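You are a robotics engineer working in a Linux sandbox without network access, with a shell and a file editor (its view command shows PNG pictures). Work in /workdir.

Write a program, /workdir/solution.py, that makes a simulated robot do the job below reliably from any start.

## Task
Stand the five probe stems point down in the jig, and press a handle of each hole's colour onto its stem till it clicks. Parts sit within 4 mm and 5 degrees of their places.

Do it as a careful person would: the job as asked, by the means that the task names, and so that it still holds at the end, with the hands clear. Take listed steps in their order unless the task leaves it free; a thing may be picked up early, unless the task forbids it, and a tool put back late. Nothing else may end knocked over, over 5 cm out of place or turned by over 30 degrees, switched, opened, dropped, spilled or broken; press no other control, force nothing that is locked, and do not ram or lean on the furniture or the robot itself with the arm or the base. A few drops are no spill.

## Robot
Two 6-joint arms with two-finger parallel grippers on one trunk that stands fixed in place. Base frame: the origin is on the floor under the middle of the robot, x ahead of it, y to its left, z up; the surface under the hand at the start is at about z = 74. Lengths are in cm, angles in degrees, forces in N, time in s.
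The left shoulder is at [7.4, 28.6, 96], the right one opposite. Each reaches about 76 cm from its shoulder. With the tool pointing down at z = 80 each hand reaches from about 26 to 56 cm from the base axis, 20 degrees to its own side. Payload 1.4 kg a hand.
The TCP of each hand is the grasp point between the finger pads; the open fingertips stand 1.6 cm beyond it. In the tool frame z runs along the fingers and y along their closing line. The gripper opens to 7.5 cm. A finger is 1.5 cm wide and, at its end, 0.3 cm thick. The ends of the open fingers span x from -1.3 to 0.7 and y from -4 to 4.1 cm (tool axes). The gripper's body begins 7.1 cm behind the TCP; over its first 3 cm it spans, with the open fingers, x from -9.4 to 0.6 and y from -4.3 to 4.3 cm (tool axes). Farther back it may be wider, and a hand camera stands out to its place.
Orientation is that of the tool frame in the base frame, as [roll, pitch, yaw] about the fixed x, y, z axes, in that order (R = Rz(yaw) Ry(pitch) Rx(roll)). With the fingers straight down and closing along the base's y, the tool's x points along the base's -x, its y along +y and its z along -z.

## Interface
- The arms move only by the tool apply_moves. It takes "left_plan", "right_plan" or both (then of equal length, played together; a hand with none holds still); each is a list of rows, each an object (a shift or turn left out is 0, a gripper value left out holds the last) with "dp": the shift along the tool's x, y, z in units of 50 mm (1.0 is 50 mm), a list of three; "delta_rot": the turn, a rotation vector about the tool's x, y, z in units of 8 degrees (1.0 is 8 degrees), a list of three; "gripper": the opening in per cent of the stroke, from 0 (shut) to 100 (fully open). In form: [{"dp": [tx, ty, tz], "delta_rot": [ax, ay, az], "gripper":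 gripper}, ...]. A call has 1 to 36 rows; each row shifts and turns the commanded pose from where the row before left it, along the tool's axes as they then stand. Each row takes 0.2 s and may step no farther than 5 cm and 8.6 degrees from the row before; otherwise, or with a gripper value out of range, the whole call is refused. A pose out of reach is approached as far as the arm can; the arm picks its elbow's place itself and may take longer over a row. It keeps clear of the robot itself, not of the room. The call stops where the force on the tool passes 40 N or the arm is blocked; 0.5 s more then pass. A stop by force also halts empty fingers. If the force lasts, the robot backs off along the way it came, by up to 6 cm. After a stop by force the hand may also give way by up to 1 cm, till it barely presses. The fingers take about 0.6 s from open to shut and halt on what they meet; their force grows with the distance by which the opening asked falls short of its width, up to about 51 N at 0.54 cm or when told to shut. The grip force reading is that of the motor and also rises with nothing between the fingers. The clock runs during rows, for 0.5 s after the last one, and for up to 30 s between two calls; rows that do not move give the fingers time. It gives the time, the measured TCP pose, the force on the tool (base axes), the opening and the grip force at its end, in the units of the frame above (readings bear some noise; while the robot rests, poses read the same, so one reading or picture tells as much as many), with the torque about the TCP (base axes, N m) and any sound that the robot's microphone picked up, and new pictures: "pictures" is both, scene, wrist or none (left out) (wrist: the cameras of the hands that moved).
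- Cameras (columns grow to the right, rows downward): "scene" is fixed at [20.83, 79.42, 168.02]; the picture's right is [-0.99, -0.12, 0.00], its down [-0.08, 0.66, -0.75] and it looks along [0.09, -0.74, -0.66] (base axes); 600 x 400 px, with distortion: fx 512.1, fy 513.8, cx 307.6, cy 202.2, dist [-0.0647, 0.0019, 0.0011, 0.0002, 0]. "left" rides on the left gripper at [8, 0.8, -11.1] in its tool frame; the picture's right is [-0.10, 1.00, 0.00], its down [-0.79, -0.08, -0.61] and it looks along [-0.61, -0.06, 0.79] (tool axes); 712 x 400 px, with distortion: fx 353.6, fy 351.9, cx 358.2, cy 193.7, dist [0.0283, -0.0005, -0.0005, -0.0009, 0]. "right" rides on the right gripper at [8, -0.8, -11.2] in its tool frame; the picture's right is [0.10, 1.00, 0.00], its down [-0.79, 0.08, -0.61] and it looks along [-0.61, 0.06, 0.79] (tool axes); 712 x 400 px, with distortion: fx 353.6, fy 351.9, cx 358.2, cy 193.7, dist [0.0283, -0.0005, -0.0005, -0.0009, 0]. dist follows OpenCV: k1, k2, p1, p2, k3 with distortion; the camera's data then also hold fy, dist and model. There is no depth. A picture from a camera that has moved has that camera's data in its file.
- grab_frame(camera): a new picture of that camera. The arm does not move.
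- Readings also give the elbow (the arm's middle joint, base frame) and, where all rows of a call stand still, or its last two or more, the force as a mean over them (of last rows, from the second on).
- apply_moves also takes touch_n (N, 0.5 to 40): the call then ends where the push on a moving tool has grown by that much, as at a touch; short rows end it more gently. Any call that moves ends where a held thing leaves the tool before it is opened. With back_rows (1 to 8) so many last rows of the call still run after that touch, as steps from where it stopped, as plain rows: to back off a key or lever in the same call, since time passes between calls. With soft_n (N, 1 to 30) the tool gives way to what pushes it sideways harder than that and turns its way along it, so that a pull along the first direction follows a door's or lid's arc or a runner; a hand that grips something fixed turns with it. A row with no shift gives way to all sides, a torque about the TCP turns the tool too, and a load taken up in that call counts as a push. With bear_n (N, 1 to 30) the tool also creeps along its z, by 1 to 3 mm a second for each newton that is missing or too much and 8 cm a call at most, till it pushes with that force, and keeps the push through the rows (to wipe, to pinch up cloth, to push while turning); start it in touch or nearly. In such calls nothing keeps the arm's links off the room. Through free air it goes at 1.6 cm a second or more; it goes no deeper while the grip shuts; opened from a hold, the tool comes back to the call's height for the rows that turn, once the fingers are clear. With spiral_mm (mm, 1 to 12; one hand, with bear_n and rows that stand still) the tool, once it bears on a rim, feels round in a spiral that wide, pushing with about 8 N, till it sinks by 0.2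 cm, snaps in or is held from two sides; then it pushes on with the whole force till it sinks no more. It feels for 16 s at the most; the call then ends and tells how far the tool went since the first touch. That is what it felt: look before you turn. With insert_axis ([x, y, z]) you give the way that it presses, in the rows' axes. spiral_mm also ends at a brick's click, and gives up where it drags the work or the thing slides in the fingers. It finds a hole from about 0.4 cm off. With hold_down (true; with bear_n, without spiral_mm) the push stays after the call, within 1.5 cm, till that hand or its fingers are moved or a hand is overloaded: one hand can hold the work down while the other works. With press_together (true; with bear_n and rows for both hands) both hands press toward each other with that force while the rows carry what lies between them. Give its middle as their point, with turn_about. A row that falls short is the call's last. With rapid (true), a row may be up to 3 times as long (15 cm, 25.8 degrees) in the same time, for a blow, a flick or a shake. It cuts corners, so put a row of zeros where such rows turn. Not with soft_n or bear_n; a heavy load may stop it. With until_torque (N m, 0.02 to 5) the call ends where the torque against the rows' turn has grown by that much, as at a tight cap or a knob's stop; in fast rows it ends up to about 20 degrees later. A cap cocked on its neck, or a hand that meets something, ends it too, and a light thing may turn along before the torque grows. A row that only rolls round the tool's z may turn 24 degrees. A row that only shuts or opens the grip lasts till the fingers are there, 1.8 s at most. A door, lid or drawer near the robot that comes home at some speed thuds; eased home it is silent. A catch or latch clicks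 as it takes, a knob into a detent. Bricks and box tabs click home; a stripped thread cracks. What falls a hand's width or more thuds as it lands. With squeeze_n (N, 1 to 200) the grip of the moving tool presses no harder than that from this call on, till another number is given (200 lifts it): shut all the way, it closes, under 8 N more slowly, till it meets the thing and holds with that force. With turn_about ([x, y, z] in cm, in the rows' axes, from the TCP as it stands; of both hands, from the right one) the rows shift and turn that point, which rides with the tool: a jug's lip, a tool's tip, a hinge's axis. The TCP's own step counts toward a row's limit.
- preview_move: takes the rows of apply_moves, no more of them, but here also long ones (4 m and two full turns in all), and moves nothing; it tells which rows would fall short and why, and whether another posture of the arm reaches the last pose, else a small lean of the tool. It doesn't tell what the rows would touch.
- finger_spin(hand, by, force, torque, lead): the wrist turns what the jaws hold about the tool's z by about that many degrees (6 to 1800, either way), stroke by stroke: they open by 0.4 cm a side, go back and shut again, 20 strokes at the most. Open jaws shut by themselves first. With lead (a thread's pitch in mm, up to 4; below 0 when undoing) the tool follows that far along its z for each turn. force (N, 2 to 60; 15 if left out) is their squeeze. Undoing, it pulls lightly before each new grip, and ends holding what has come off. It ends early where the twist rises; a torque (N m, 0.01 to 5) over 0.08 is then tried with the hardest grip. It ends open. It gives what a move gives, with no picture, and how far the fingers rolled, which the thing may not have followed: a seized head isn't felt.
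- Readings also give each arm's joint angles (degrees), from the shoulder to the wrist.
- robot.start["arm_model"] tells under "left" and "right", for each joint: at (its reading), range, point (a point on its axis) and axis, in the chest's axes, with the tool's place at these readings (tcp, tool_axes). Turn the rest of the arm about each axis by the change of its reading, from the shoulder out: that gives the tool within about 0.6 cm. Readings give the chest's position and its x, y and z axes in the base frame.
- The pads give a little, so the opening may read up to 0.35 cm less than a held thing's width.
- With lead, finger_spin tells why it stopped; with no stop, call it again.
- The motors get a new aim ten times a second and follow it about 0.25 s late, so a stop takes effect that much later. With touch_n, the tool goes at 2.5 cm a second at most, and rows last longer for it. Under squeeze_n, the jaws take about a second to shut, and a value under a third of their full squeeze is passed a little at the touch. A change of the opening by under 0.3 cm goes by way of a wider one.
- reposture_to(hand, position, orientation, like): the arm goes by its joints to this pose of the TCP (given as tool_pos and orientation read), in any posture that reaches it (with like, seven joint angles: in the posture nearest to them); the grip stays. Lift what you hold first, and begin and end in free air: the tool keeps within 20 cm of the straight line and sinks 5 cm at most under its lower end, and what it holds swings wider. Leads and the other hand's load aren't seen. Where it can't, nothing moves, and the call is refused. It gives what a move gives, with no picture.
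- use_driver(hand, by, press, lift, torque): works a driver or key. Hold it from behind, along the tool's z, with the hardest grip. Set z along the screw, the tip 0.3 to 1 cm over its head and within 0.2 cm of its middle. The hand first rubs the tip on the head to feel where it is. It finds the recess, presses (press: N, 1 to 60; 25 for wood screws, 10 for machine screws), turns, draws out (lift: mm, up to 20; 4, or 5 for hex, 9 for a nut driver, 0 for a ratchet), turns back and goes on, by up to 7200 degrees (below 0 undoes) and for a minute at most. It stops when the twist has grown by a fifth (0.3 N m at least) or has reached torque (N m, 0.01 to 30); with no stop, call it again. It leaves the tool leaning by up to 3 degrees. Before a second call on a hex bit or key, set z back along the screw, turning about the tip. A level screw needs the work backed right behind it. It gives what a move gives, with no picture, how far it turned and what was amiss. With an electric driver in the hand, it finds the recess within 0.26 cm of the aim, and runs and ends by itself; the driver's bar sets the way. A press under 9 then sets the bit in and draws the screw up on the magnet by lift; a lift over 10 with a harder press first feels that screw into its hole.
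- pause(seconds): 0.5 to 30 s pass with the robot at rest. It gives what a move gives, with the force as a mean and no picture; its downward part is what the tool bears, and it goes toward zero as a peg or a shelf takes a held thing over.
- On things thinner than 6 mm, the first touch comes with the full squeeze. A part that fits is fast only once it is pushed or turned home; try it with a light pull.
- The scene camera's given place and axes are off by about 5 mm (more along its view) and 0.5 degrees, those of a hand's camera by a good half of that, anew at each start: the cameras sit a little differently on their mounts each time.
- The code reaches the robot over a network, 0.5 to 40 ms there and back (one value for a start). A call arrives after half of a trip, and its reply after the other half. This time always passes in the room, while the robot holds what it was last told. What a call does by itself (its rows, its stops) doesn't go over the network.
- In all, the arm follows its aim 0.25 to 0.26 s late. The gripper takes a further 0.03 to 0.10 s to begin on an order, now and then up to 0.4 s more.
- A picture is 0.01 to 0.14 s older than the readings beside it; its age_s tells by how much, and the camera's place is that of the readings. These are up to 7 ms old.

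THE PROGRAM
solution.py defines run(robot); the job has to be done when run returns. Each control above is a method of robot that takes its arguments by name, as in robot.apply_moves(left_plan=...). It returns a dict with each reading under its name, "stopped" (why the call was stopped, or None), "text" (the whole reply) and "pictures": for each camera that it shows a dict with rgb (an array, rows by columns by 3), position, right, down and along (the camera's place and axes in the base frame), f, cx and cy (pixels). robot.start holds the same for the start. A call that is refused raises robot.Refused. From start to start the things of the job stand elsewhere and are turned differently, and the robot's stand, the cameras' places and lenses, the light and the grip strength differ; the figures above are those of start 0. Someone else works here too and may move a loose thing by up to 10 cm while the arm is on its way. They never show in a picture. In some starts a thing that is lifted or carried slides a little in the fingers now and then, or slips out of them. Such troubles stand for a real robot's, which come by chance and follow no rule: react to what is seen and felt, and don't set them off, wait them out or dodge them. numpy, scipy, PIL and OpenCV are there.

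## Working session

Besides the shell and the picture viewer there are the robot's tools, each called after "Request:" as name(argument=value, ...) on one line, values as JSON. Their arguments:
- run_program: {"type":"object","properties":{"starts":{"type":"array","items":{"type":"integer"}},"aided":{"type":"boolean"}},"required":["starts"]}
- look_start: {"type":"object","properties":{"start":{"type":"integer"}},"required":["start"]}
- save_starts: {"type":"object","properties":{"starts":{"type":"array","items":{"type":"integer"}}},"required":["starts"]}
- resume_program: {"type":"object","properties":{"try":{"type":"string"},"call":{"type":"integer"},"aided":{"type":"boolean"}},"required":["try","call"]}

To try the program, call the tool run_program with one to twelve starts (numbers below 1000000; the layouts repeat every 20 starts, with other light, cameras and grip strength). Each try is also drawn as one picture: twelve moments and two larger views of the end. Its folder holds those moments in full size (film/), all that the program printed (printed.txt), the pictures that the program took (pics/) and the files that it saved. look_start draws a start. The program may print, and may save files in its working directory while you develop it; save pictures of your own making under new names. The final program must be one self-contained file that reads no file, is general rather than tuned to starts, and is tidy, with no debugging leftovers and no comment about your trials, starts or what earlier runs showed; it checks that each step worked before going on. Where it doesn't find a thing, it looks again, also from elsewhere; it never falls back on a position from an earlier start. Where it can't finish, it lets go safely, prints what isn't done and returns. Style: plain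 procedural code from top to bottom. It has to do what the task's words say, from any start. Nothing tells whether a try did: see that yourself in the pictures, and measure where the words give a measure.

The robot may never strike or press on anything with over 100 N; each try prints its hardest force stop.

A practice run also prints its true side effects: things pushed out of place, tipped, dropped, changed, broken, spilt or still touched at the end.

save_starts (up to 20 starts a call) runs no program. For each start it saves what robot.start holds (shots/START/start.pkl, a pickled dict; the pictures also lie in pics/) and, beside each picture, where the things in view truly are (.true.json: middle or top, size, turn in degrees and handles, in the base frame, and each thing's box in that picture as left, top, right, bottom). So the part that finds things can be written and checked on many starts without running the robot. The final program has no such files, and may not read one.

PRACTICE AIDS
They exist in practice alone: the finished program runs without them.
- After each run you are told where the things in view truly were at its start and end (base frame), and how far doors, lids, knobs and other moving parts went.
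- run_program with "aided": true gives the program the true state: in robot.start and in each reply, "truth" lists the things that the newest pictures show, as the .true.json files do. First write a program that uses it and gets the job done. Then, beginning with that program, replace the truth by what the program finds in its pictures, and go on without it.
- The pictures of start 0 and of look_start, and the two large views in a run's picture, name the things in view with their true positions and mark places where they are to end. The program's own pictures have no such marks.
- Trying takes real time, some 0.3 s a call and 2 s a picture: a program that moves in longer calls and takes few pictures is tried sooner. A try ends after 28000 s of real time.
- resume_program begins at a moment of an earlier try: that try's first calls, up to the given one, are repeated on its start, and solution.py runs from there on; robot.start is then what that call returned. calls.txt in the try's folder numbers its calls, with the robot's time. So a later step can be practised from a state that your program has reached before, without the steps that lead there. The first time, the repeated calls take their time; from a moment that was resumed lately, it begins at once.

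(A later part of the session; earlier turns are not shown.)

```bash
cd /workdir && wc -l src/*.py && cat build.sh && cat src/a_head.py src/b_kin.py src/c_move.py
```

```text
   51 src/a_head.py
  146 src/b_kin.py
  135 src/c_move.py
  143 src/d_cam.py
  141 src/e_cal.py
  175 src/f_see.py
  212 src/g_pick.py
  257 src/h_fit.py
 1260 total
#!/bin/bash
cd /workdir; cat src/[a-y]_*.py dev/rec.py "$@" > solution.py; python3 -m py_compile solution.py
"""Stand five probe stems in the jig and press the matching handle onto each.

Lengths are in cm, angles in degrees. The arms first calibrate themselves on the jig's rings;
every part is then placed by comparing it with its seat in the hand cameras' pictures.
"""
import cv2
import numpy as np
from scipy.spatial.transform import Rotation

UP = np.array([0.0, 0.0, 1.0])
CIRCLE = np.array([[np.cos(a), np.sin(a), 0] for a in np.radians(np.arange(0, 360, 45))])
SIDE = {'right': 1, 'left': -1}
OTHER = {'right': 'left', 'left': 'right'}
COLOURS = ('red', 'yellow', 'green', 'blue', 'black')

# The arm: link lengths, joint ranges, play in the gears and the tucked-in posture.
SHOULDER, UPPER_ARM, FOREARM, ELBOW_BEND, WRIST, HAND, CRANK = 2.0, 26.4, 25.23, 13.75, 7.4, 16.62, 4.42
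JOINT_RANGE = np.array([[-148, -30, 30, -88, 2, -118], [173, 118, 172, 88, 178, 118]], float)
PLAY = np.array([0.13, 0.05, 0.0, 0.06, 0.08, 0.06])
STIFFNESS = np.radians([80, 80, 80, 10, 10, 10])
FRICTION = np.array([0.3, 0.75, 0.5, 0.7, 0.35, 0.4])
TUCKED = np.array([8.0, -17.0, 115.0, 82.0, 90.0, 0.0])

# What is calibrated for each arm: six joint offsets, the sag of four joints, the camera's mount.
CAL_USUAL = np.array([0] * 6 + [0.6, 0.4, 0.8, 2.0] + [0] * 6, float)
CAL_SPREAD = np.array([1.5, 1, 1, 2, 2, 2.5] + [0.3, 0.3, 0.4, 0.6] + [0.3] * 6)

# The parts.
TABLE_Z, JIG_Z, HOLE_PITCH, HOLE_DEPTH, RING_RADII = 74.0, 79.4, 4.8, 4.45, (0.72, 1.28)
STEM_LENGTH, STEM_RADIUS, TANG_LENGTH, STEM_REST_Z = 19.9, 0.2, 2.1, 76.6
HANDLE_LENGTH, HANDLE_RADIUS, HANDLE_REST_Z, BORE_DEPTH = 6.6, 0.9, 75.7, 2.45
OPEN_GAP, WIDE_GAP = 3.0, 7.5
STEM_OUTLINE = np.array([[0, 1.5, STEM_LENGTH], [0.04, STEM_RADIUS, STEM_RADIUS]])
HANDLE_OUTLINE = np.array([[0, 0.15, 0.6, 0.9, 2.0, 3.8, 6.0, HANDLE_LENGTH], [0.85, 0.98, 0.98, 0.77, 0.78, 0.9, 0.9, 0.6]])

# Boxes that the arms keep out of, around the jig's middle: (back, right, front, left, top).
KEEP_OUT = np.array([[-30, -45, 60, 80, 77], [-2.1, -12.3, 2.1, 12.3, JIG_Z], [-5.3, 23.7, 4, 70, 83],
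                     [7, -45, 60, 80, 82], [11, -45, 60, 80, 92], [15, -45, 60, 80, 102], [-20, -99, 60, -42.5, 126]])
BODY = np.array([-40, -99, 15, 99, 85])

arms = {}
world = {}


class Stuck(Exception):
    """A step could not be done."""


class OutOfReach(Exception):
    """No hand can take a part as it lies."""


# ---------------------------------------------------------------- geometry

def unit(v):
    v = np.asarray(v, float)
    return v / np.linalg.norm(v, axis=-1, keepdims=True)


def heading(degrees):
    a = np.radians(degrees)
    return np.stack([np.cos(a), np.sin(a), 0 * a], -1)


def mix(a, b, degrees):
    """Direction a turned towards the perpendicular direction b."""
    t = np.radians(degrees)[..., None]
    return np.cos(t) * a + np.sin(t) * b


def turn(rotvec):
    return Rotation.from_rotvec(rotvec, degrees=True).as_matrix()


def turn_vector(R):
    return Rotation.from_matrix(R).as_rotvec(degrees=True)


def frame(z, x):
    z, x = np.broadcast_arrays(unit(z), x)
    x = unit(x - z * np.sum(x * z, -1, keepdims=True))
    return np.stack([x, np.cross(z, x), z], -1)


def chain(hand, q):
    """TCP, tool axes, joint places and joint axes for joint angles q (any leading shape)."""
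    s = SIDE[hand]
    ahead = heading(s * q[..., 0])
    across = np.cross(UP, ahead)
    pitch = q[..., 1] + q[..., 2] + q[..., 3]
    shoulder = np.array([6, -30 * s, 96]) + SHOULDER * ahead
    elbow = shoulder + UPPER_ARM * mix(UP, ahead, q[..., 1])
    wrist = elbow + FOREARM * mix(UP, ahead, q[..., 1] + q[..., 2] - ELBOW_BEND)
    cross = wrist + WRIST * mix(UP, ahead, pitch)
    z = mix(mix(UP, ahead, pitch), across, s * (90 - q[..., 4]))
    under = mix(UP, ahead, pitch + 90)
    x = mix(under, np.cross(z, under), s * q[..., 5])
    return (cross + HAND * z + CRANK * x, np.stack([x, np.cross(z, x), z], -1),
            np.stack([shoulder, elbow, wrist, cross], -2), np.stack([across, across, across, s * under], -2))


def fk(hand, q):
    return chain(hand, q)[:2]


def ik(hand, p, R):
    """Joint angles for a tool pose; NaN where it lies too far away."""
    s = SIDE[hand]
    x, z = R[..., 0], R[..., 2]
    cross = p - HAND * z - CRANK * x - [6, -30 * s, 96]
    swing = np.degrees(np.arctan2(cross[..., 1], cross[..., 0]))
    ahead = heading(swing)
    pitch = (np.degrees(np.arctan2(np.sum(z * ahead, -1), z[..., 2])) + 45) % 360 - 45
    yaw = np.degrees(np.arcsin(np.clip(np.sum(z * np.cross(UP, ahead), -1), -1, 1)))
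    under = mix(UP, ahead, pitch + 90)
    roll = np.degrees(np.arctan2(np.sum(np.cross(under, x) * z, -1), np.sum(under * x, -1)))
    wrist = cross - WRIST * mix(UP, ahead, pitch)
    out, high = np.sum(wrist * ahead, -1) - SHOULDER, wrist[..., 2]
    cos = (out ** 2 + high ** 2 - UPPER_ARM ** 2 - FOREARM ** 2) / (2 * UPPER_ARM * FOREARM)
    bend = np.arccos(np.where(abs(cos) < 1, cos, np.nan))
    lift = np.degrees(np.arctan2(out, high) - np.arctan2(FOREARM * np.sin(bend), UPPER_ARM + FOREARM * np.cos(bend)))
    elbow = np.degrees(bend) + ELBOW_BEND
    return np.stack([s * swing, lift, elbow, pitch - lift - elbow, 90 - s * yaw, s * roll], -1)


def joint_margin(q):
    return np.nan_to_num(np.minimum(q - JOINT_RANGE[0], JOINT_RANGE[1] - q).min(-1), nan=-99)


def joint_error(hand, q, cal):
    """How far the links stand from the motors' readings: fixed offsets and sag under the hand's weight."""
    p, R, places, axes = chain(hand, q)
    lever = (p + R @ [-CRANK, 0, -12])[..., None, :] - places
    load = -np.cross(axes, lever)[..., 2] / 30
    sag = cal[..., 6:10] * load
    return cal[..., :6] + np.pad(sag, [(0, 0)] * (sag.ndim - 1) + [(1, 1)])


def motor_angles(hand, p, R):
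    """The readings at which the tool truly has this pose."""
    links = ik(hand, np.asarray(p, float), R)
    return links - joint_error(hand, links - arms[hand]['cal'][:6], arms[hand]['cal'])


def link_angles(hand, q):
    return q + joint_error(hand, q, arms[hand]['cal'])


def tool_pose(hand):
    """Where the tool truly is."""
    arm = arms[hand]
    return fk(hand, link_angles(hand, arm['q']) + arm['play'])


def balls(hand, q, bare=False):
    """Balls (centres, radii) that cover the arm, the hand and what it holds; bare: the hand just opened."""
    arm = arms[hand]
    p, R, places, axes = chain(hand, link_angles(hand, q))
    half = (OPEN_GAP if bare else arm['gap']) / 2
    own = [(x, s * (half + y), z, r) for s in (1, -1) for x, y, z, r in
           ((-0.3, 0, 0.7, 0.9), (-0.6, 0.2, -1.5, 1.25), (-2.6, 0, -2, 1.2), (-0.8, 0.6, -4, 1.6), (-4, 0.3, -4.5, 1.8),
            (-1.2, 1, -7.5, 2.3), (-7.4, 0.5, -8.3, 2.2))]
    own += [(-1.5, 2.3, -8.7, 2.3), (-1.5, -2.3, -8.7, 2.3), (-7.3, 2.3, -8.7, 2.3), (-7.3, -2.3, -8.7, 2.3),
            (-CRANK, 0, -12.5, 3.4), (-CRANK, 0, -17, 3.6), (3.5, 0, -11.7, 1.5), (8.6, 0, -12, 2.0)]
    if arm['holds'] and not bare:
        part = arm['holds']
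        own += [(*(part['end'] + k * part['axis']), part['radius'] + 0.2) for k in np.linspace(0, part['length'], 14)]
    own = np.array(own)
    elbow, wrist, cross = (places[..., k, :] for k in (1, 2, 3))
    limbs = [elbow + k * (wrist - elbow) for k in (0, 0.25, 0.5, 0.75, 1)] + [cross - SIDE[hand] * 4.5 * axes[..., 3, :]]
    centres = np.concatenate([p[..., None, :] + own[:, :3] @ np.swapaxes(R, -1, -2), np.stack(limbs, -2)], -2)
    return centres, np.r_[own[:, 3], 5, 4, 4, 4, 4.2, 3.6]


def probes(spare=None):
    """What stands in the jig, as (foot, height of the top, radius); the hole spare is left out."""
    top = JIG_Z - HOLE_DEPTH + STEM_LENGTH
    return [(hole['at'], top + hole['capped'] * (HANDLE_LENGTH - BORE_DEPTH), 1.2 if hole['capped'] else 0.45)
            for hole in world['holes'] if hole['filled'] and hole is not spare]


def obstacles(spare=None):
    """Boxes with rounded edges, the table first: (back, right, front, left, top, rounding)."""
    boxes = np.vstack([KEEP_OUT + np.r_[world['jig'][:2], world['jig'][:2], 0], BODY])
    return np.vstack([np.c_[boxes, 0 * boxes[:, 0]]] + [np.r_[at[:2], at[:2], top - radius / 2, radius] for at, top, radius in probes(spare)])


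def clearance(hand, q, other_q=None, boxes=None):
    """The least distance of the arm from the obstacles and the other arm; with boxes, of the bare hand from these."""
    centres, radii = balls(hand, q, boxes is not None)
    boxes = obstacles() if boxes is None else boxes
    c = centres[..., None, :]
    outside = np.maximum(np.maximum(np.c_[boxes[:, :2], 0 * boxes[:, 0]] - c, c - boxes[:, 2:5]), 0)
    room = (np.linalg.norm(outside, axis=-1) - boxes[:, 5]).min(-1)
    others, sizes = balls(OTHER[hand], arms[OTHER[hand]]['q'] if other_q is None else other_q)
    apart = (np.linalg.norm(c - others, axis=-1) - sizes - 1.5).min(-1)
    return np.nan_to_num((np.minimum(room, apart) - radii).min(-1), nan=-99)

# ---------------------------------------------------------------- moving

def take_readings(reply):
    for hand, arm in arms.items():
        R = Rotation.from_euler('xyz', reply[hand + '_orientation'], degrees=True).as_matrix()
        q = ik(hand, np.array(reply[hand + '_tool_pos'], float), R)
        if np.isnan(q).any():
            q = np.delete(reply[hand + '_joint angles'], 2)
        arm['play'] = np.clip(arm['play'] - (q - arm.get('q', q)), -PLAY, PLAY)
        arm.update(q=q, gap=reply[hand + '_finger_gap'], force=np.array(reply[hand + '_ft_force']))
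    world['snapped'] |= any(sound in str(reply.get('heard')) for sound in ('snap', 'click'))
    return reply


def check_holds():
    """Notice a part that has left the fingers, and note where to look for it."""
    for hand, arm in arms.items():
        if arm['holds'] and arm['gap'] < 0.6 * arm['holds']['radius']:
            world['likely'][arm['holds']['name']] = tool_pose(hand)[0][:2]
            arm['holds'] = None
            raise Stuck('the part slipped out of the %s hand' % hand)


def send(hand, postures, rest=1, gap=None, **options):
    """Play motor angles as rows, one posture a row, with some rows at rest behind them."""
    arm = arms[hand]
    p, R = fk(hand, np.vstack([arm['aim'], *postures]))
    rows = [{'dp': (R[k].T @ (p[k + 1] - p[k]) / 5).tolist(), 'delta_rot': (turn_vector(R[k].T @ R[k + 1]) / 8).tolist()}
            for k in range(len(postures))] + [{'dp': [0, 0, 0]} for _ in range(rest)]
    if gap is not None:
        rows[0]['gripper'] = float(np.clip(gap / 7.5 * 100, 0, 100))
    for first in range(0, len(rows), 36):
        reply = take_readings(world['robot'].apply_moves(**{hand + '_plan': rows[first:first + 36]}, **options))
        if reply['stopped']:
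            break
    if len(postures):
        arm['aim'] = postures[-1]
    if reply['stopped']:
        for each in arms.values():
            each['aim'] = each['q']
    check_holds()
    return reply


def between(hand, start, end, step=3.0):
    """Postures from start to end, close enough together for one row each."""
    p, R = fk(hand, np.linspace(start, end, 21))
    turns = np.linalg.norm(turn_vector(np.swapaxes(R[:-1], 1, 2) @ R[1:]), axis=1)
    longest = max(np.linalg.norm(np.diff(p, axis=0), axis=1).max() / step, turns.max() / (2.4 * step))
    return np.linspace(start, end, int(20 * longest) + 2)[1:]


def route(hand, start, goal):
    """Corners of a free way from one posture to another."""
    def free(a, b):
        path = np.linspace(a, b, int(abs(b - a).max() / 2.5) + 2)
        from_ends = np.minimum(abs(path - start).max(1) / 8 + at_ends[0], abs(path - goal).max(1) / 8 + at_ends[1])
        return (clearance(hand, path) >= np.minimum(2.0, from_ends - 0.3)).all()

    at_ends = clearance(hand, np.array([start, goal]))
    if free(start, goal):
        return [goal]
    rng = np.random.default_rng(0)
    vias = start + rng.uniform(0, 1, (900, 1)) * (goal - start) + rng.normal(size=(900, 6)) * rng.uniform(3, 30, (900, 1))
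    vias = vias[(joint_margin(vias) > 5) & (clearance(hand, vias) > 2.5)]
    vias = vias[np.argsort(np.linalg.norm(vias - start, axis=1) + np.linalg.norm(vias - goal, axis=1))][:150]
    leaving, arriving = [], []
    for via in vias:
        out, home = free(start, via), free(via, goal)
        if out and home:
            return [via, goal]
        leaving += [via] * int(out)
        arriving += [via] * int(home)
    for first in leaving[:10]:
        for second in arriving[:10]:
            if free(first, second):
                return [first, second, goal]
    raise Stuck('no free way for the %s arm' % hand)


def travel(hand, goal, checked=True):
    """Go to a posture through free air."""
    arm = arms[hand]
    if max(abs(arm['aim'] - goal).max(), abs(arm['q'] - goal).max() - 7) < 0.1:
        return
    for _ in range(3):
        corners = [arm['aim']] + (route(hand, arm['q'], goal) if checked else [goal])
        reply = send(hand, np.vstack([between(hand, a, b) for a, b in zip(corners, corners[1:])]), 2)
        if abs(arm['q'] - goal).max() < 7 and not reply['stopped']:
            return
        send(hand, [], 3)
    raise Stuck('the %s arm does not get where it is sent' % hand)


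def glide(hand, p, R, step=1.0, load=None):
    """Go straight to a true pose, keeping the lead that the command has over the soft arm.

    In free air the lead is made to overcome the joints' friction; in touch, load is added to it.
    """
    arm = arms[hand]
    p0, R0 = tool_pose(hand)
    spin = turn_vector(R0.T @ R)
    n = int(max(np.linalg.norm(p - p0) / step, np.linalg.norm(spin) / (2 * step))) + 1
    share = np.arange(1, n + 1)[:, None] / n
    path = motor_angles(hand, p0 + share * (p - p0), R0 @ turn(share * spin))
    lead = arm['aim'] - arm['q']
    if load is None:
        wanted = path[-1] - arm['q'] - arm['play']
        way = np.sign(wanted) * (abs(wanted) > 0.12)
        lead = np.clip(np.where(way, way * np.maximum(way * lead, FRICTION), lead), -2.5, 2.5)
    else:
        lead = lead + load
    path += lead - arm['play']
    if joint_margin(path).min() < 0:
        raise Stuck('a pose is out of reach of the %s arm' % hand)
    return send(hand, np.vstack([between(hand, arm['aim'], path[0], 1.5), path[1:]]))


def lead_for(hand, force, point):
    """The lead of the command that makes the soft joints push with this force at a point of the tool."""
    p, R = fk(hand, arms[hand]['q'] + np.vstack([np.zeros(6), 0.01 * np.eye(6)]))
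    places = (p + R @ point) / 100
    return (places[1:] - places[0]) @ force / np.radians(0.01) / STIFFNESS


def relax(hand):
    """Take the command back to where the arm stands, so that it stops pushing."""
    return send(hand, between(hand, arms[hand]['aim'], arms[hand]['q'], 1.0))


def set_gap(hand, gap):
    if abs(arms[hand]['gap'] - gap) > 0.2:
        send(hand, [], 3, gap)
```

```bash
cd /workdir && cat src/d_cam.py src/e_cal.py
```

```text
# ---------------------------------------------------------------- cameras

def camera_pose(shot, cal):
    """The true place and axes of a hand camera for one calibration or a stack of them."""
    hand, q = shot['hand'], shot['q']
    p0, R0 = fk(hand, q)
    p, R = fk(hand, q + shot['play'] + joint_error(hand, q, cal))
    mount = R0.T @ (shot['read_at'] - p0) + cal[..., 10:13]
    return p + (R @ mount[..., None])[..., 0], R @ turn(cal[..., 13:16]) @ R0.T @ shot['read_axes']


def look(hand, empty=None):
    """A picture from a hand's camera, with the camera's true pose and a mask of what the hands leave free.

    empty is an earlier picture from the same place, taken before the other hand came into it.
    """
    picture = world['robot'].grab_frame(camera=hand)['pictures'][hand]
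    arm = arms[hand]
    shot = {'hand': hand, 'q': arm['q'], 'play': arm['play'], 'gap': arm['gap'], 'rgb': picture['rgb'].astype(np.float32),
            'focal': np.array([picture['f'], picture['fy']]), 'centre': np.array([picture['cx'], picture['cy']]),
            'dist': np.array(picture['dist'], float), 'read_at': np.array(picture['position'], float),
            'read_axes': np.column_stack([picture['right'], picture['down'], picture['along']])}
    shot['at'], shot['axes'] = camera_pose(shot, arm['cal'])
    shot['free'] = np.ones(shot['rgb'].shape[:2], np.float32)
    shot['free'][-30:] = 0
    hide_hand(shot, hand)
    p, R = tool_pose(hand)
    arm['view'] = dict(shot, free=shot['free'].copy(), mount=(R.T @ (shot['at'] - p), R.T @ shot['axes']))
    shot['white'] = np.percentile(shot['rgb'].max(-1)[shot['free'] > 0], 80)
    if empty:
        shot.update(empty=empty, at=empty['at'], axes=empty['axes'], white=empty['white'])
    hide_hand(shot, OTHER[hand])
    return shot


def hide(shot, corners):
    """Mask what a convex body covers in a picture."""
    if ((corners - shot['at']) @ shot['axes'][:, 2]).min() > 1:
        hull = cv2.convexHull(project(shot, corners).round().astype(np.int32))
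        cv2.fillConvexPoly(shot['free'], hull, 0)
        cv2.polylines(shot['free'], [hull], True, 0, 6)


def hide_probes(shot, spare=None):
    """Mask the probes that stand in the jig."""
    for at, top, radius in probes(spare):
        hide(shot, np.vstack([at + 0.3 * CIRCLE, np.r_[at[:2], top] + 0.5 * CIRCLE]))
        hide(shot, np.vstack([np.r_[at[:2], z] + radius * CIRCLE for z in (top - HANDLE_LENGTH, top)]))
    return shot


def hide_hand(shot, hand):
    """Mask the two fingers and the gripper's body."""
    p, R = tool_pose(hand)
    finger = np.array([(0.8, 0, 1.7), (0.8, 0.4, 1.7), (-1.3, 0, 1.7), (-1.3, 0.4, 1.7), (0.9, 2.9, -6.5), (0.9, 0, -7.1),
                       (-9.4, 0, -7.1), (0.9, 2.9, -7.5)]) + [0, arms[hand]['gap'] / 2, 0]
    body = np.array([(x, y, z) for x in (0.9, -9.4) for y in (-5.2, 5.2) for z in (-6.7, -7.5)])
    for corners in (finger, finger * [1, -1, 1], body):
        hide(shot, p + corners @ R.T)


def project(shot, points, pose=None):
    at, axes = pose or (shot['at'], shot['axes'])
    c = (points - at) @ axes
    x, y = (np.clip(c[..., k] / np.maximum(c[..., 2], 0.1), -2, 2) for k in (0, 1))
    k1, k2, p1, p2, k3 = shot['dist']
    r2 = x * x + y * y
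    radial = 1 + r2 * (k1 + r2 * (k2 + r2 * k3))
    bent = [x * radial + 2 * p1 * x * y + p2 * (r2 + 2 * x * x), y * radial + 2 * p2 * x * y + p1 * (r2 + 2 * y * y)]
    return np.stack(bent, -1) * shot['focal'] + shot['centre']


def sample(shot, points):
    """Colours at a grid of points in space, and whether the camera sees them past its own hand."""
    uv = project(shot, points).astype(np.float32)
    flat = uv.reshape(-1, uv.shape[-2], 2)
    colours = cv2.remap(shot['rgb'], flat, None, cv2.INTER_LINEAR, borderMode=cv2.BORDER_REPLICATE)
    seen = cv2.remap(shot['free'], flat, None, cv2.INTER_NEAREST)
    return colours.reshape(points.shape), seen.reshape(points.shape[:-1]) > 0


def plan_grid(middle, half_x, half_y, cell):
    """Points of a level grid, by x and y."""
    x, y = np.meshgrid(np.arange(-half_x, half_x + cell / 2, cell), np.arange(-half_y, half_y + cell / 2, cell), indexing='ij')
    return np.stack([x, y, 0 * x], -1) + middle


def peaks(score, least, apart):
    """Indices of the local maxima of a map, best first."""
    found = np.argwhere((score >= cv2.dilate(score, np.ones((apart, apart), np.uint8))) & (score > least))
    return found[np.argsort(-score[tuple(found.T)])]


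def vertex(before, top, after):
    """Offset of a parabola's top from the middle one of three samples."""
    return np.clip((after - before) / (2 * np.maximum(2 * top - before - after, 1e-6)), -1, 1)


def viewing_poses(hand, target, headings, dips, distances, rolls=(0,), aside=20, other_q=None):
    """Reachable, free postures in which the camera sees the target `aside` degrees off the fingers' direction."""
    choice = np.stack(np.meshgrid(headings, dips, distances, rolls, indexing='ij'), -1).reshape(-1, 4).astype(float)
    sight = mix(heading(choice[:, 0]), -UP, choice[:, 1])
    below = mix(heading(choice[:, 0]), -UP, choice[:, 1] + 90)
    below = mix(below, np.cross(sight, below), choice[:, 3])
    R = frame(mix(sight, below, np.float64(aside)), below)
    q = motor_angles(hand, target - choice[:, 2:3] * sight - R @ [8, 0, -11.1], R)
    good = joint_margin(q) > 5
    good[good] = clearance(hand, q[good], other_q) > 2.5
    return q[good], choice[good]


def watching_postures(hand, hole, points, sight, partners):
    """Postures from which the camera sees these points over a hole, best first, with their headings.

    sight is the heading to look along; partners are the postures that the other arm goes through.
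    """
    found = [viewing_poses(hand, points.mean(0), sight + np.arange(-40, 41, 10), (22, 30, 38, 46), (20, 24, 28, 33), np.arange(-105, 106, 15), aside, partners[0])
             for aside in (16, 22, 36)]
    q, choice = (np.vstack(column) for column in zip(*found))
    for partner in partners:
        free = clearance(hand, q, partner) > 2
        q, choice = q[free], choice[free]
    if not len(q):
        raise Stuck('the %s hand cannot watch the work' % hand)
    view = arms[hand]['view']
    p, R = fk(hand, link_angles(hand, q))
    at = (p + R @ view['mount'][0])[:, None]
    uv = project(view, points, (at, R @ view['mount'][1])).astype(np.float32)
    seen = cv2.remap(cv2.erode(view['free'], np.ones((25, 25)), borderValue=0), uv, None, cv2.INTER_NEAREST)
    centres, radii = balls(OTHER[hand], partners[0], True)
    blocks = [np.c_[centres, radii - 0.5][radii > 1.5]]
    for foot, top, radius in probes(hole):
        blocks += [np.r_[foot[:2], z, 0.6 + (radius if z > top - HANDLE_LENGTH else 0.2)] for z in np.arange(top, JIG_Z, -1.2)]
    blocks = np.vstack(blocks)
    rays = (points - at)[:, :, None]
    nearest = np.clip(np.sum((blocks[:, :3] - at[:, None]) * rays, -1) / np.sum(rays ** 2, -1), 0, 1)[..., None] * rays + at[:, None]
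    seen *= (np.linalg.norm(nearest - blocks[:, :3], axis=-1) > blocks[:, 3]).all(-1)
    cost = (40 * (1 - seen.mean(1)) + abs(choice[:, 0] - sight) / 5 + abs(choice[:, 1] - 38) / 3 + choice[:, 2] / 2
            + abs(q - arms[hand]['q']).max(1) / 30 + np.maximum(15 - joint_margin(q), 0) / 2)
    order = np.argsort(cost)
    print('   watch', hand, len(q), 'sight', sight, choice[order[0]], 'seen %.2f' % seen.mean(1)[order[0]], q[order[0]])  #D
    return q[order], choice[order, 0]

# ---------------------------------------------------------------- the jig and the calibration

def colour_name(rgb):
    """Name of a colour given as a share of white."""
    if np.ptp(rgb) < 0.13:
        return 'black'
    hue = np.degrees(np.arctan2(np.sqrt(3) * (rgb[1] - rgb[2]), 2 * rgb[0] - rgb[1] - rgb[2]))
    return COLOURS[int(np.argmin(abs((hue - np.array([0, 47, 135, 215]) + 180) % 360 - 180)))]


def find_rings(shot, middle, half_x, half_y):
    """Coloured rings at the height of the jig's top, as (colour, place)."""
    cell = 0.08
    grid = plan_grid(np.r_[middle[:2], JIG_Z], half_x, half_y, cell)
    view, seen = sample(shot, grid)
    radius = np.linalg.norm(plan_grid(np.zeros(3), 1.6, 1.6, cell), axis=-1)
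    window = ((radius > 0.55) & (radius < 1.6)).astype(np.float32)
    band = np.clip(0.5 + np.minimum(radius - RING_RADII[0], RING_RADII[1] - radius) / 0.2, 0, 1)
    pattern = (window * (np.average(band, weights=window) - band)).astype(np.float32)
    low = view.min(-1) / 255
    spread = cv2.filter2D(low * low, -1, window) - cv2.filter2D(low, -1, window) ** 2 / window.sum()
    score = cv2.filter2D(low, -1, pattern) / np.linalg.norm(pattern) / np.sqrt(np.maximum(spread, 0) + 0.02 ** 2 * window.sum())
    whole = cv2.erode(seen.astype(np.uint8), (radius < 1.55).astype(np.uint8), borderValue=0) > 0
    whole[:21], whole[-21:], whole[:, :21], whole[:, -21:] = False, False, False, False
    rings = []
    for i, j in peaks(score, 0.6, 21):
        if whole[i, j]:
            patch = view[i - 20:i + 21, j - 20:j + 21]
            white = np.median(patch[(radius > 1.45) & (radius < 1.7)], axis=0)
            shift = [vertex(*score[i - 1:i + 2, j]), vertex(*score[i, j - 1:j + 2]), 0]
            rings.append((colour_name(np.median(patch[band > 0.9], axis=0) / np.maximum(white, 1)), grid[i, j] + cell * np.array(shift)))
    return rings


def find_jig():
    """Look over the bench till five rings of different colours show in an even row."""
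    for hand, x, y in (('right', 50, -5), ('right', 55, -12), ('right', 45, 2), ('left', 50, 0), ('left', 55, 12), ('right', 45, -20)):
        sight = unit([0.62, -0.05 * SIDE[hand], -0.78])
        R = frame(mix(sight, np.cross(np.cross(UP, sight), sight), np.float64(20)), -heading(0.0))
        goal = motor_angles(hand, np.array([x, y, JIG_Z]) - 36 * sight - R @ [8, 0, -11.1], R)
        if joint_margin(goal) < 2:
            continue
        travel(hand, goal, checked=False)
        shot = look(hand)
        rings = find_rings(shot, np.array([x, y]), 16, 32)
        for _, first in rings:
            for _, last in rings:
                if abs(np.linalg.norm(last - first) / (4 * HOLE_PITCH) - 1) < 0.15 and last[1] > first[1]:
                    row = [min(rings, key=lambda ring: np.linalg.norm(ring[1] - at)) for at in np.linspace(first, last, 5)]
                    even = np.linalg.norm(np.array([at for _, at in row]) - np.linspace(first, last, 5), axis=1).max() < 0.6
                    if even and sorted(name for name, _ in row) == sorted(COLOURS):
                        world['jig'] = np.r_[(first + last) / 2, np.degrees(np.arctan2(*(last - first)[1::-1]))]
                        world['holes'] = [{'colour': name, 'at': at, 'filled': False, 'capped': False, 'clicked': False} for name, at in row]
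                        note_rings(shot, row)
                        return hand
        travel(hand, TUCKED, checked=False)
    raise Stuck('the jig is not to be seen')


def hole_places(jig):
    return jig[..., None, :3] + HOLE_PITCH * np.arange(-2, 3)[:, None] * heading(jig[..., None, 3])


def note_rings(shot, rings):
    """Keep those rings of a picture that fit the jig as a group, and calibrate anew."""
    index = {hole['colour']: k for k, hole in enumerate(world['holes'])}
    off = np.array([at - world['holes'][index[name]]['at'] for name, at in rings]).reshape(-1, 3)
    apart = np.linalg.norm(off[:, None] - off, axis=-1)
    if len(rings) > 1:
        group = apart[np.argmax((apart < 1.6).sum(1))] < 1.6
        chosen = {index[name]: at for (name, at), good in list(zip(rings, group))[::-1] if good}
        if len(chosen) > 1:
            record = {key: value for key, value in shot.items() if key not in ('rgb', 'free')}
            world['sightings'].append((record, list(chosen), project(shot, np.array(list(chosen.values())))))
            calibrate()


def calibrate():
    """Fit both arms' errors and the jig's place to all sightings of the rings."""
    n = len(CAL_USUAL)
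    usual = np.r_[CAL_USUAL, CAL_USUAL, world['jig'][:2], JIG_Z, world['jig'][3]]
    spread = np.r_[CAL_SPREAD, CAL_SPREAD, 10, 10, 0.08, 20]
    x = np.r_[arms['right']['cal'], arms['left']['cal'], world['jig']]
    nudges = np.vstack([np.zeros(n + 4), 1e-3 * np.eye(n + 4)])
    for round_ in range(4):
        H, g = np.diag(spread ** -2.0), (usual - x) / spread ** 2
        for shot, which, pixels in world['sightings']:
            used = np.r_[np.arange(n) + n * (shot['hand'] == 'left'), 2 * n:2 * n + 4]
            trial = x[used] + nudges
            at, axes = camera_pose(shot, trial[:, :n])
            uv = project(shot, hole_places(trial[:, n:])[:, which], (at[:, None], axes)).reshape(len(trial), -1)
            J, miss = (uv[1:] - uv[0]).T / 1e-3, pixels.ravel() - uv[0]
            weight = np.linalg.inv(0.06 ** 2 * J[:, :6] @ J[:, :6].T + 0.2 ** 2 * np.eye(len(miss)))
            if round_ > 1:
                weight /= 1 + miss @ weight @ miss / (4 * len(miss))
            H[np.ix_(used, used)] += J.T @ weight @ J
            g[used] += J.T @ weight @ miss
        x = x + np.linalg.solve(H, g)
    arms['right']['cal'], arms['left']['cal'], world['jig'] = x[:n], x[n:2 * n], x[2 * n:]
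    for hole, at in zip(world['holes'], hole_places(world['jig'])):
        hole['at'] = at


def survey_jig(hand, count=12):
    """Show the rings to a hand's camera from postures as unlike each other as can be."""
    headings = -SIDE[hand] * np.arange(-90, 51, 14)
    options = np.vstack([viewing_poses(hand, hole['at'], headings, (30, 42, 55, 68, 80), (20, 26, 33), np.arange(-90, 91, 30))[0]
                         for hole in world['holes'][1:4]])
    options = options[(clearance(hand, options) > 4.5) & (abs(options[:, 4] - 90) < 55)]
    if len(options) < count:
        raise Stuck('the %s hand cannot look at the jig' % hand)
    chosen = [options[np.argmin(np.linalg.norm(options - np.median(options, axis=0), axis=1))]]
    while len(chosen) < count:
        unlike = np.linalg.norm((options[:, None] - np.array(chosen)) * [1.5, 1.5, 1, 1, 1.3, 0.6], axis=-1).min(1)
        chosen.append(options[np.argmax(unlike)])
    goal = chosen.pop(0)
    while goal is not None:
        travel(hand, goal)
        shot = look(hand)
        note_rings(shot, find_rings(shot, world['jig'], 9, 18))
        goal = chosen.pop(int(np.argmin([abs(q - goal).max() for q in chosen]))) if chosen else None
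    if sum(shot['hand'] == hand for shot, _, _ in world['sightings']) < count // 2:
        raise Stuck('the %s camera sees too little of the jig' % hand)


def begin(robot):
    """Tuck the arms in, find the jig and calibrate both arms on it."""
    world.update(robot=robot, holes=[], sightings=[], seen=[], likely={}, failed=[], snapped=False)
    for hand in SIDE:
        arms[hand] = {'cal': CAL_USUAL.copy(), 'play': np.zeros(6), 'holds': None}
    take_readings(robot.start)
    for hand in ('left', 'right'):
        arms[hand]['aim'] = arms[hand]['q']
        travel(hand, np.r_[arms[hand]['q'][0], TUCKED[1:]], checked=False)
        travel(hand, TUCKED, checked=False)
    first = find_jig()
    for hand in (first, OTHER[first]):
        survey_jig(hand)
        travel(hand, TUCKED)
```

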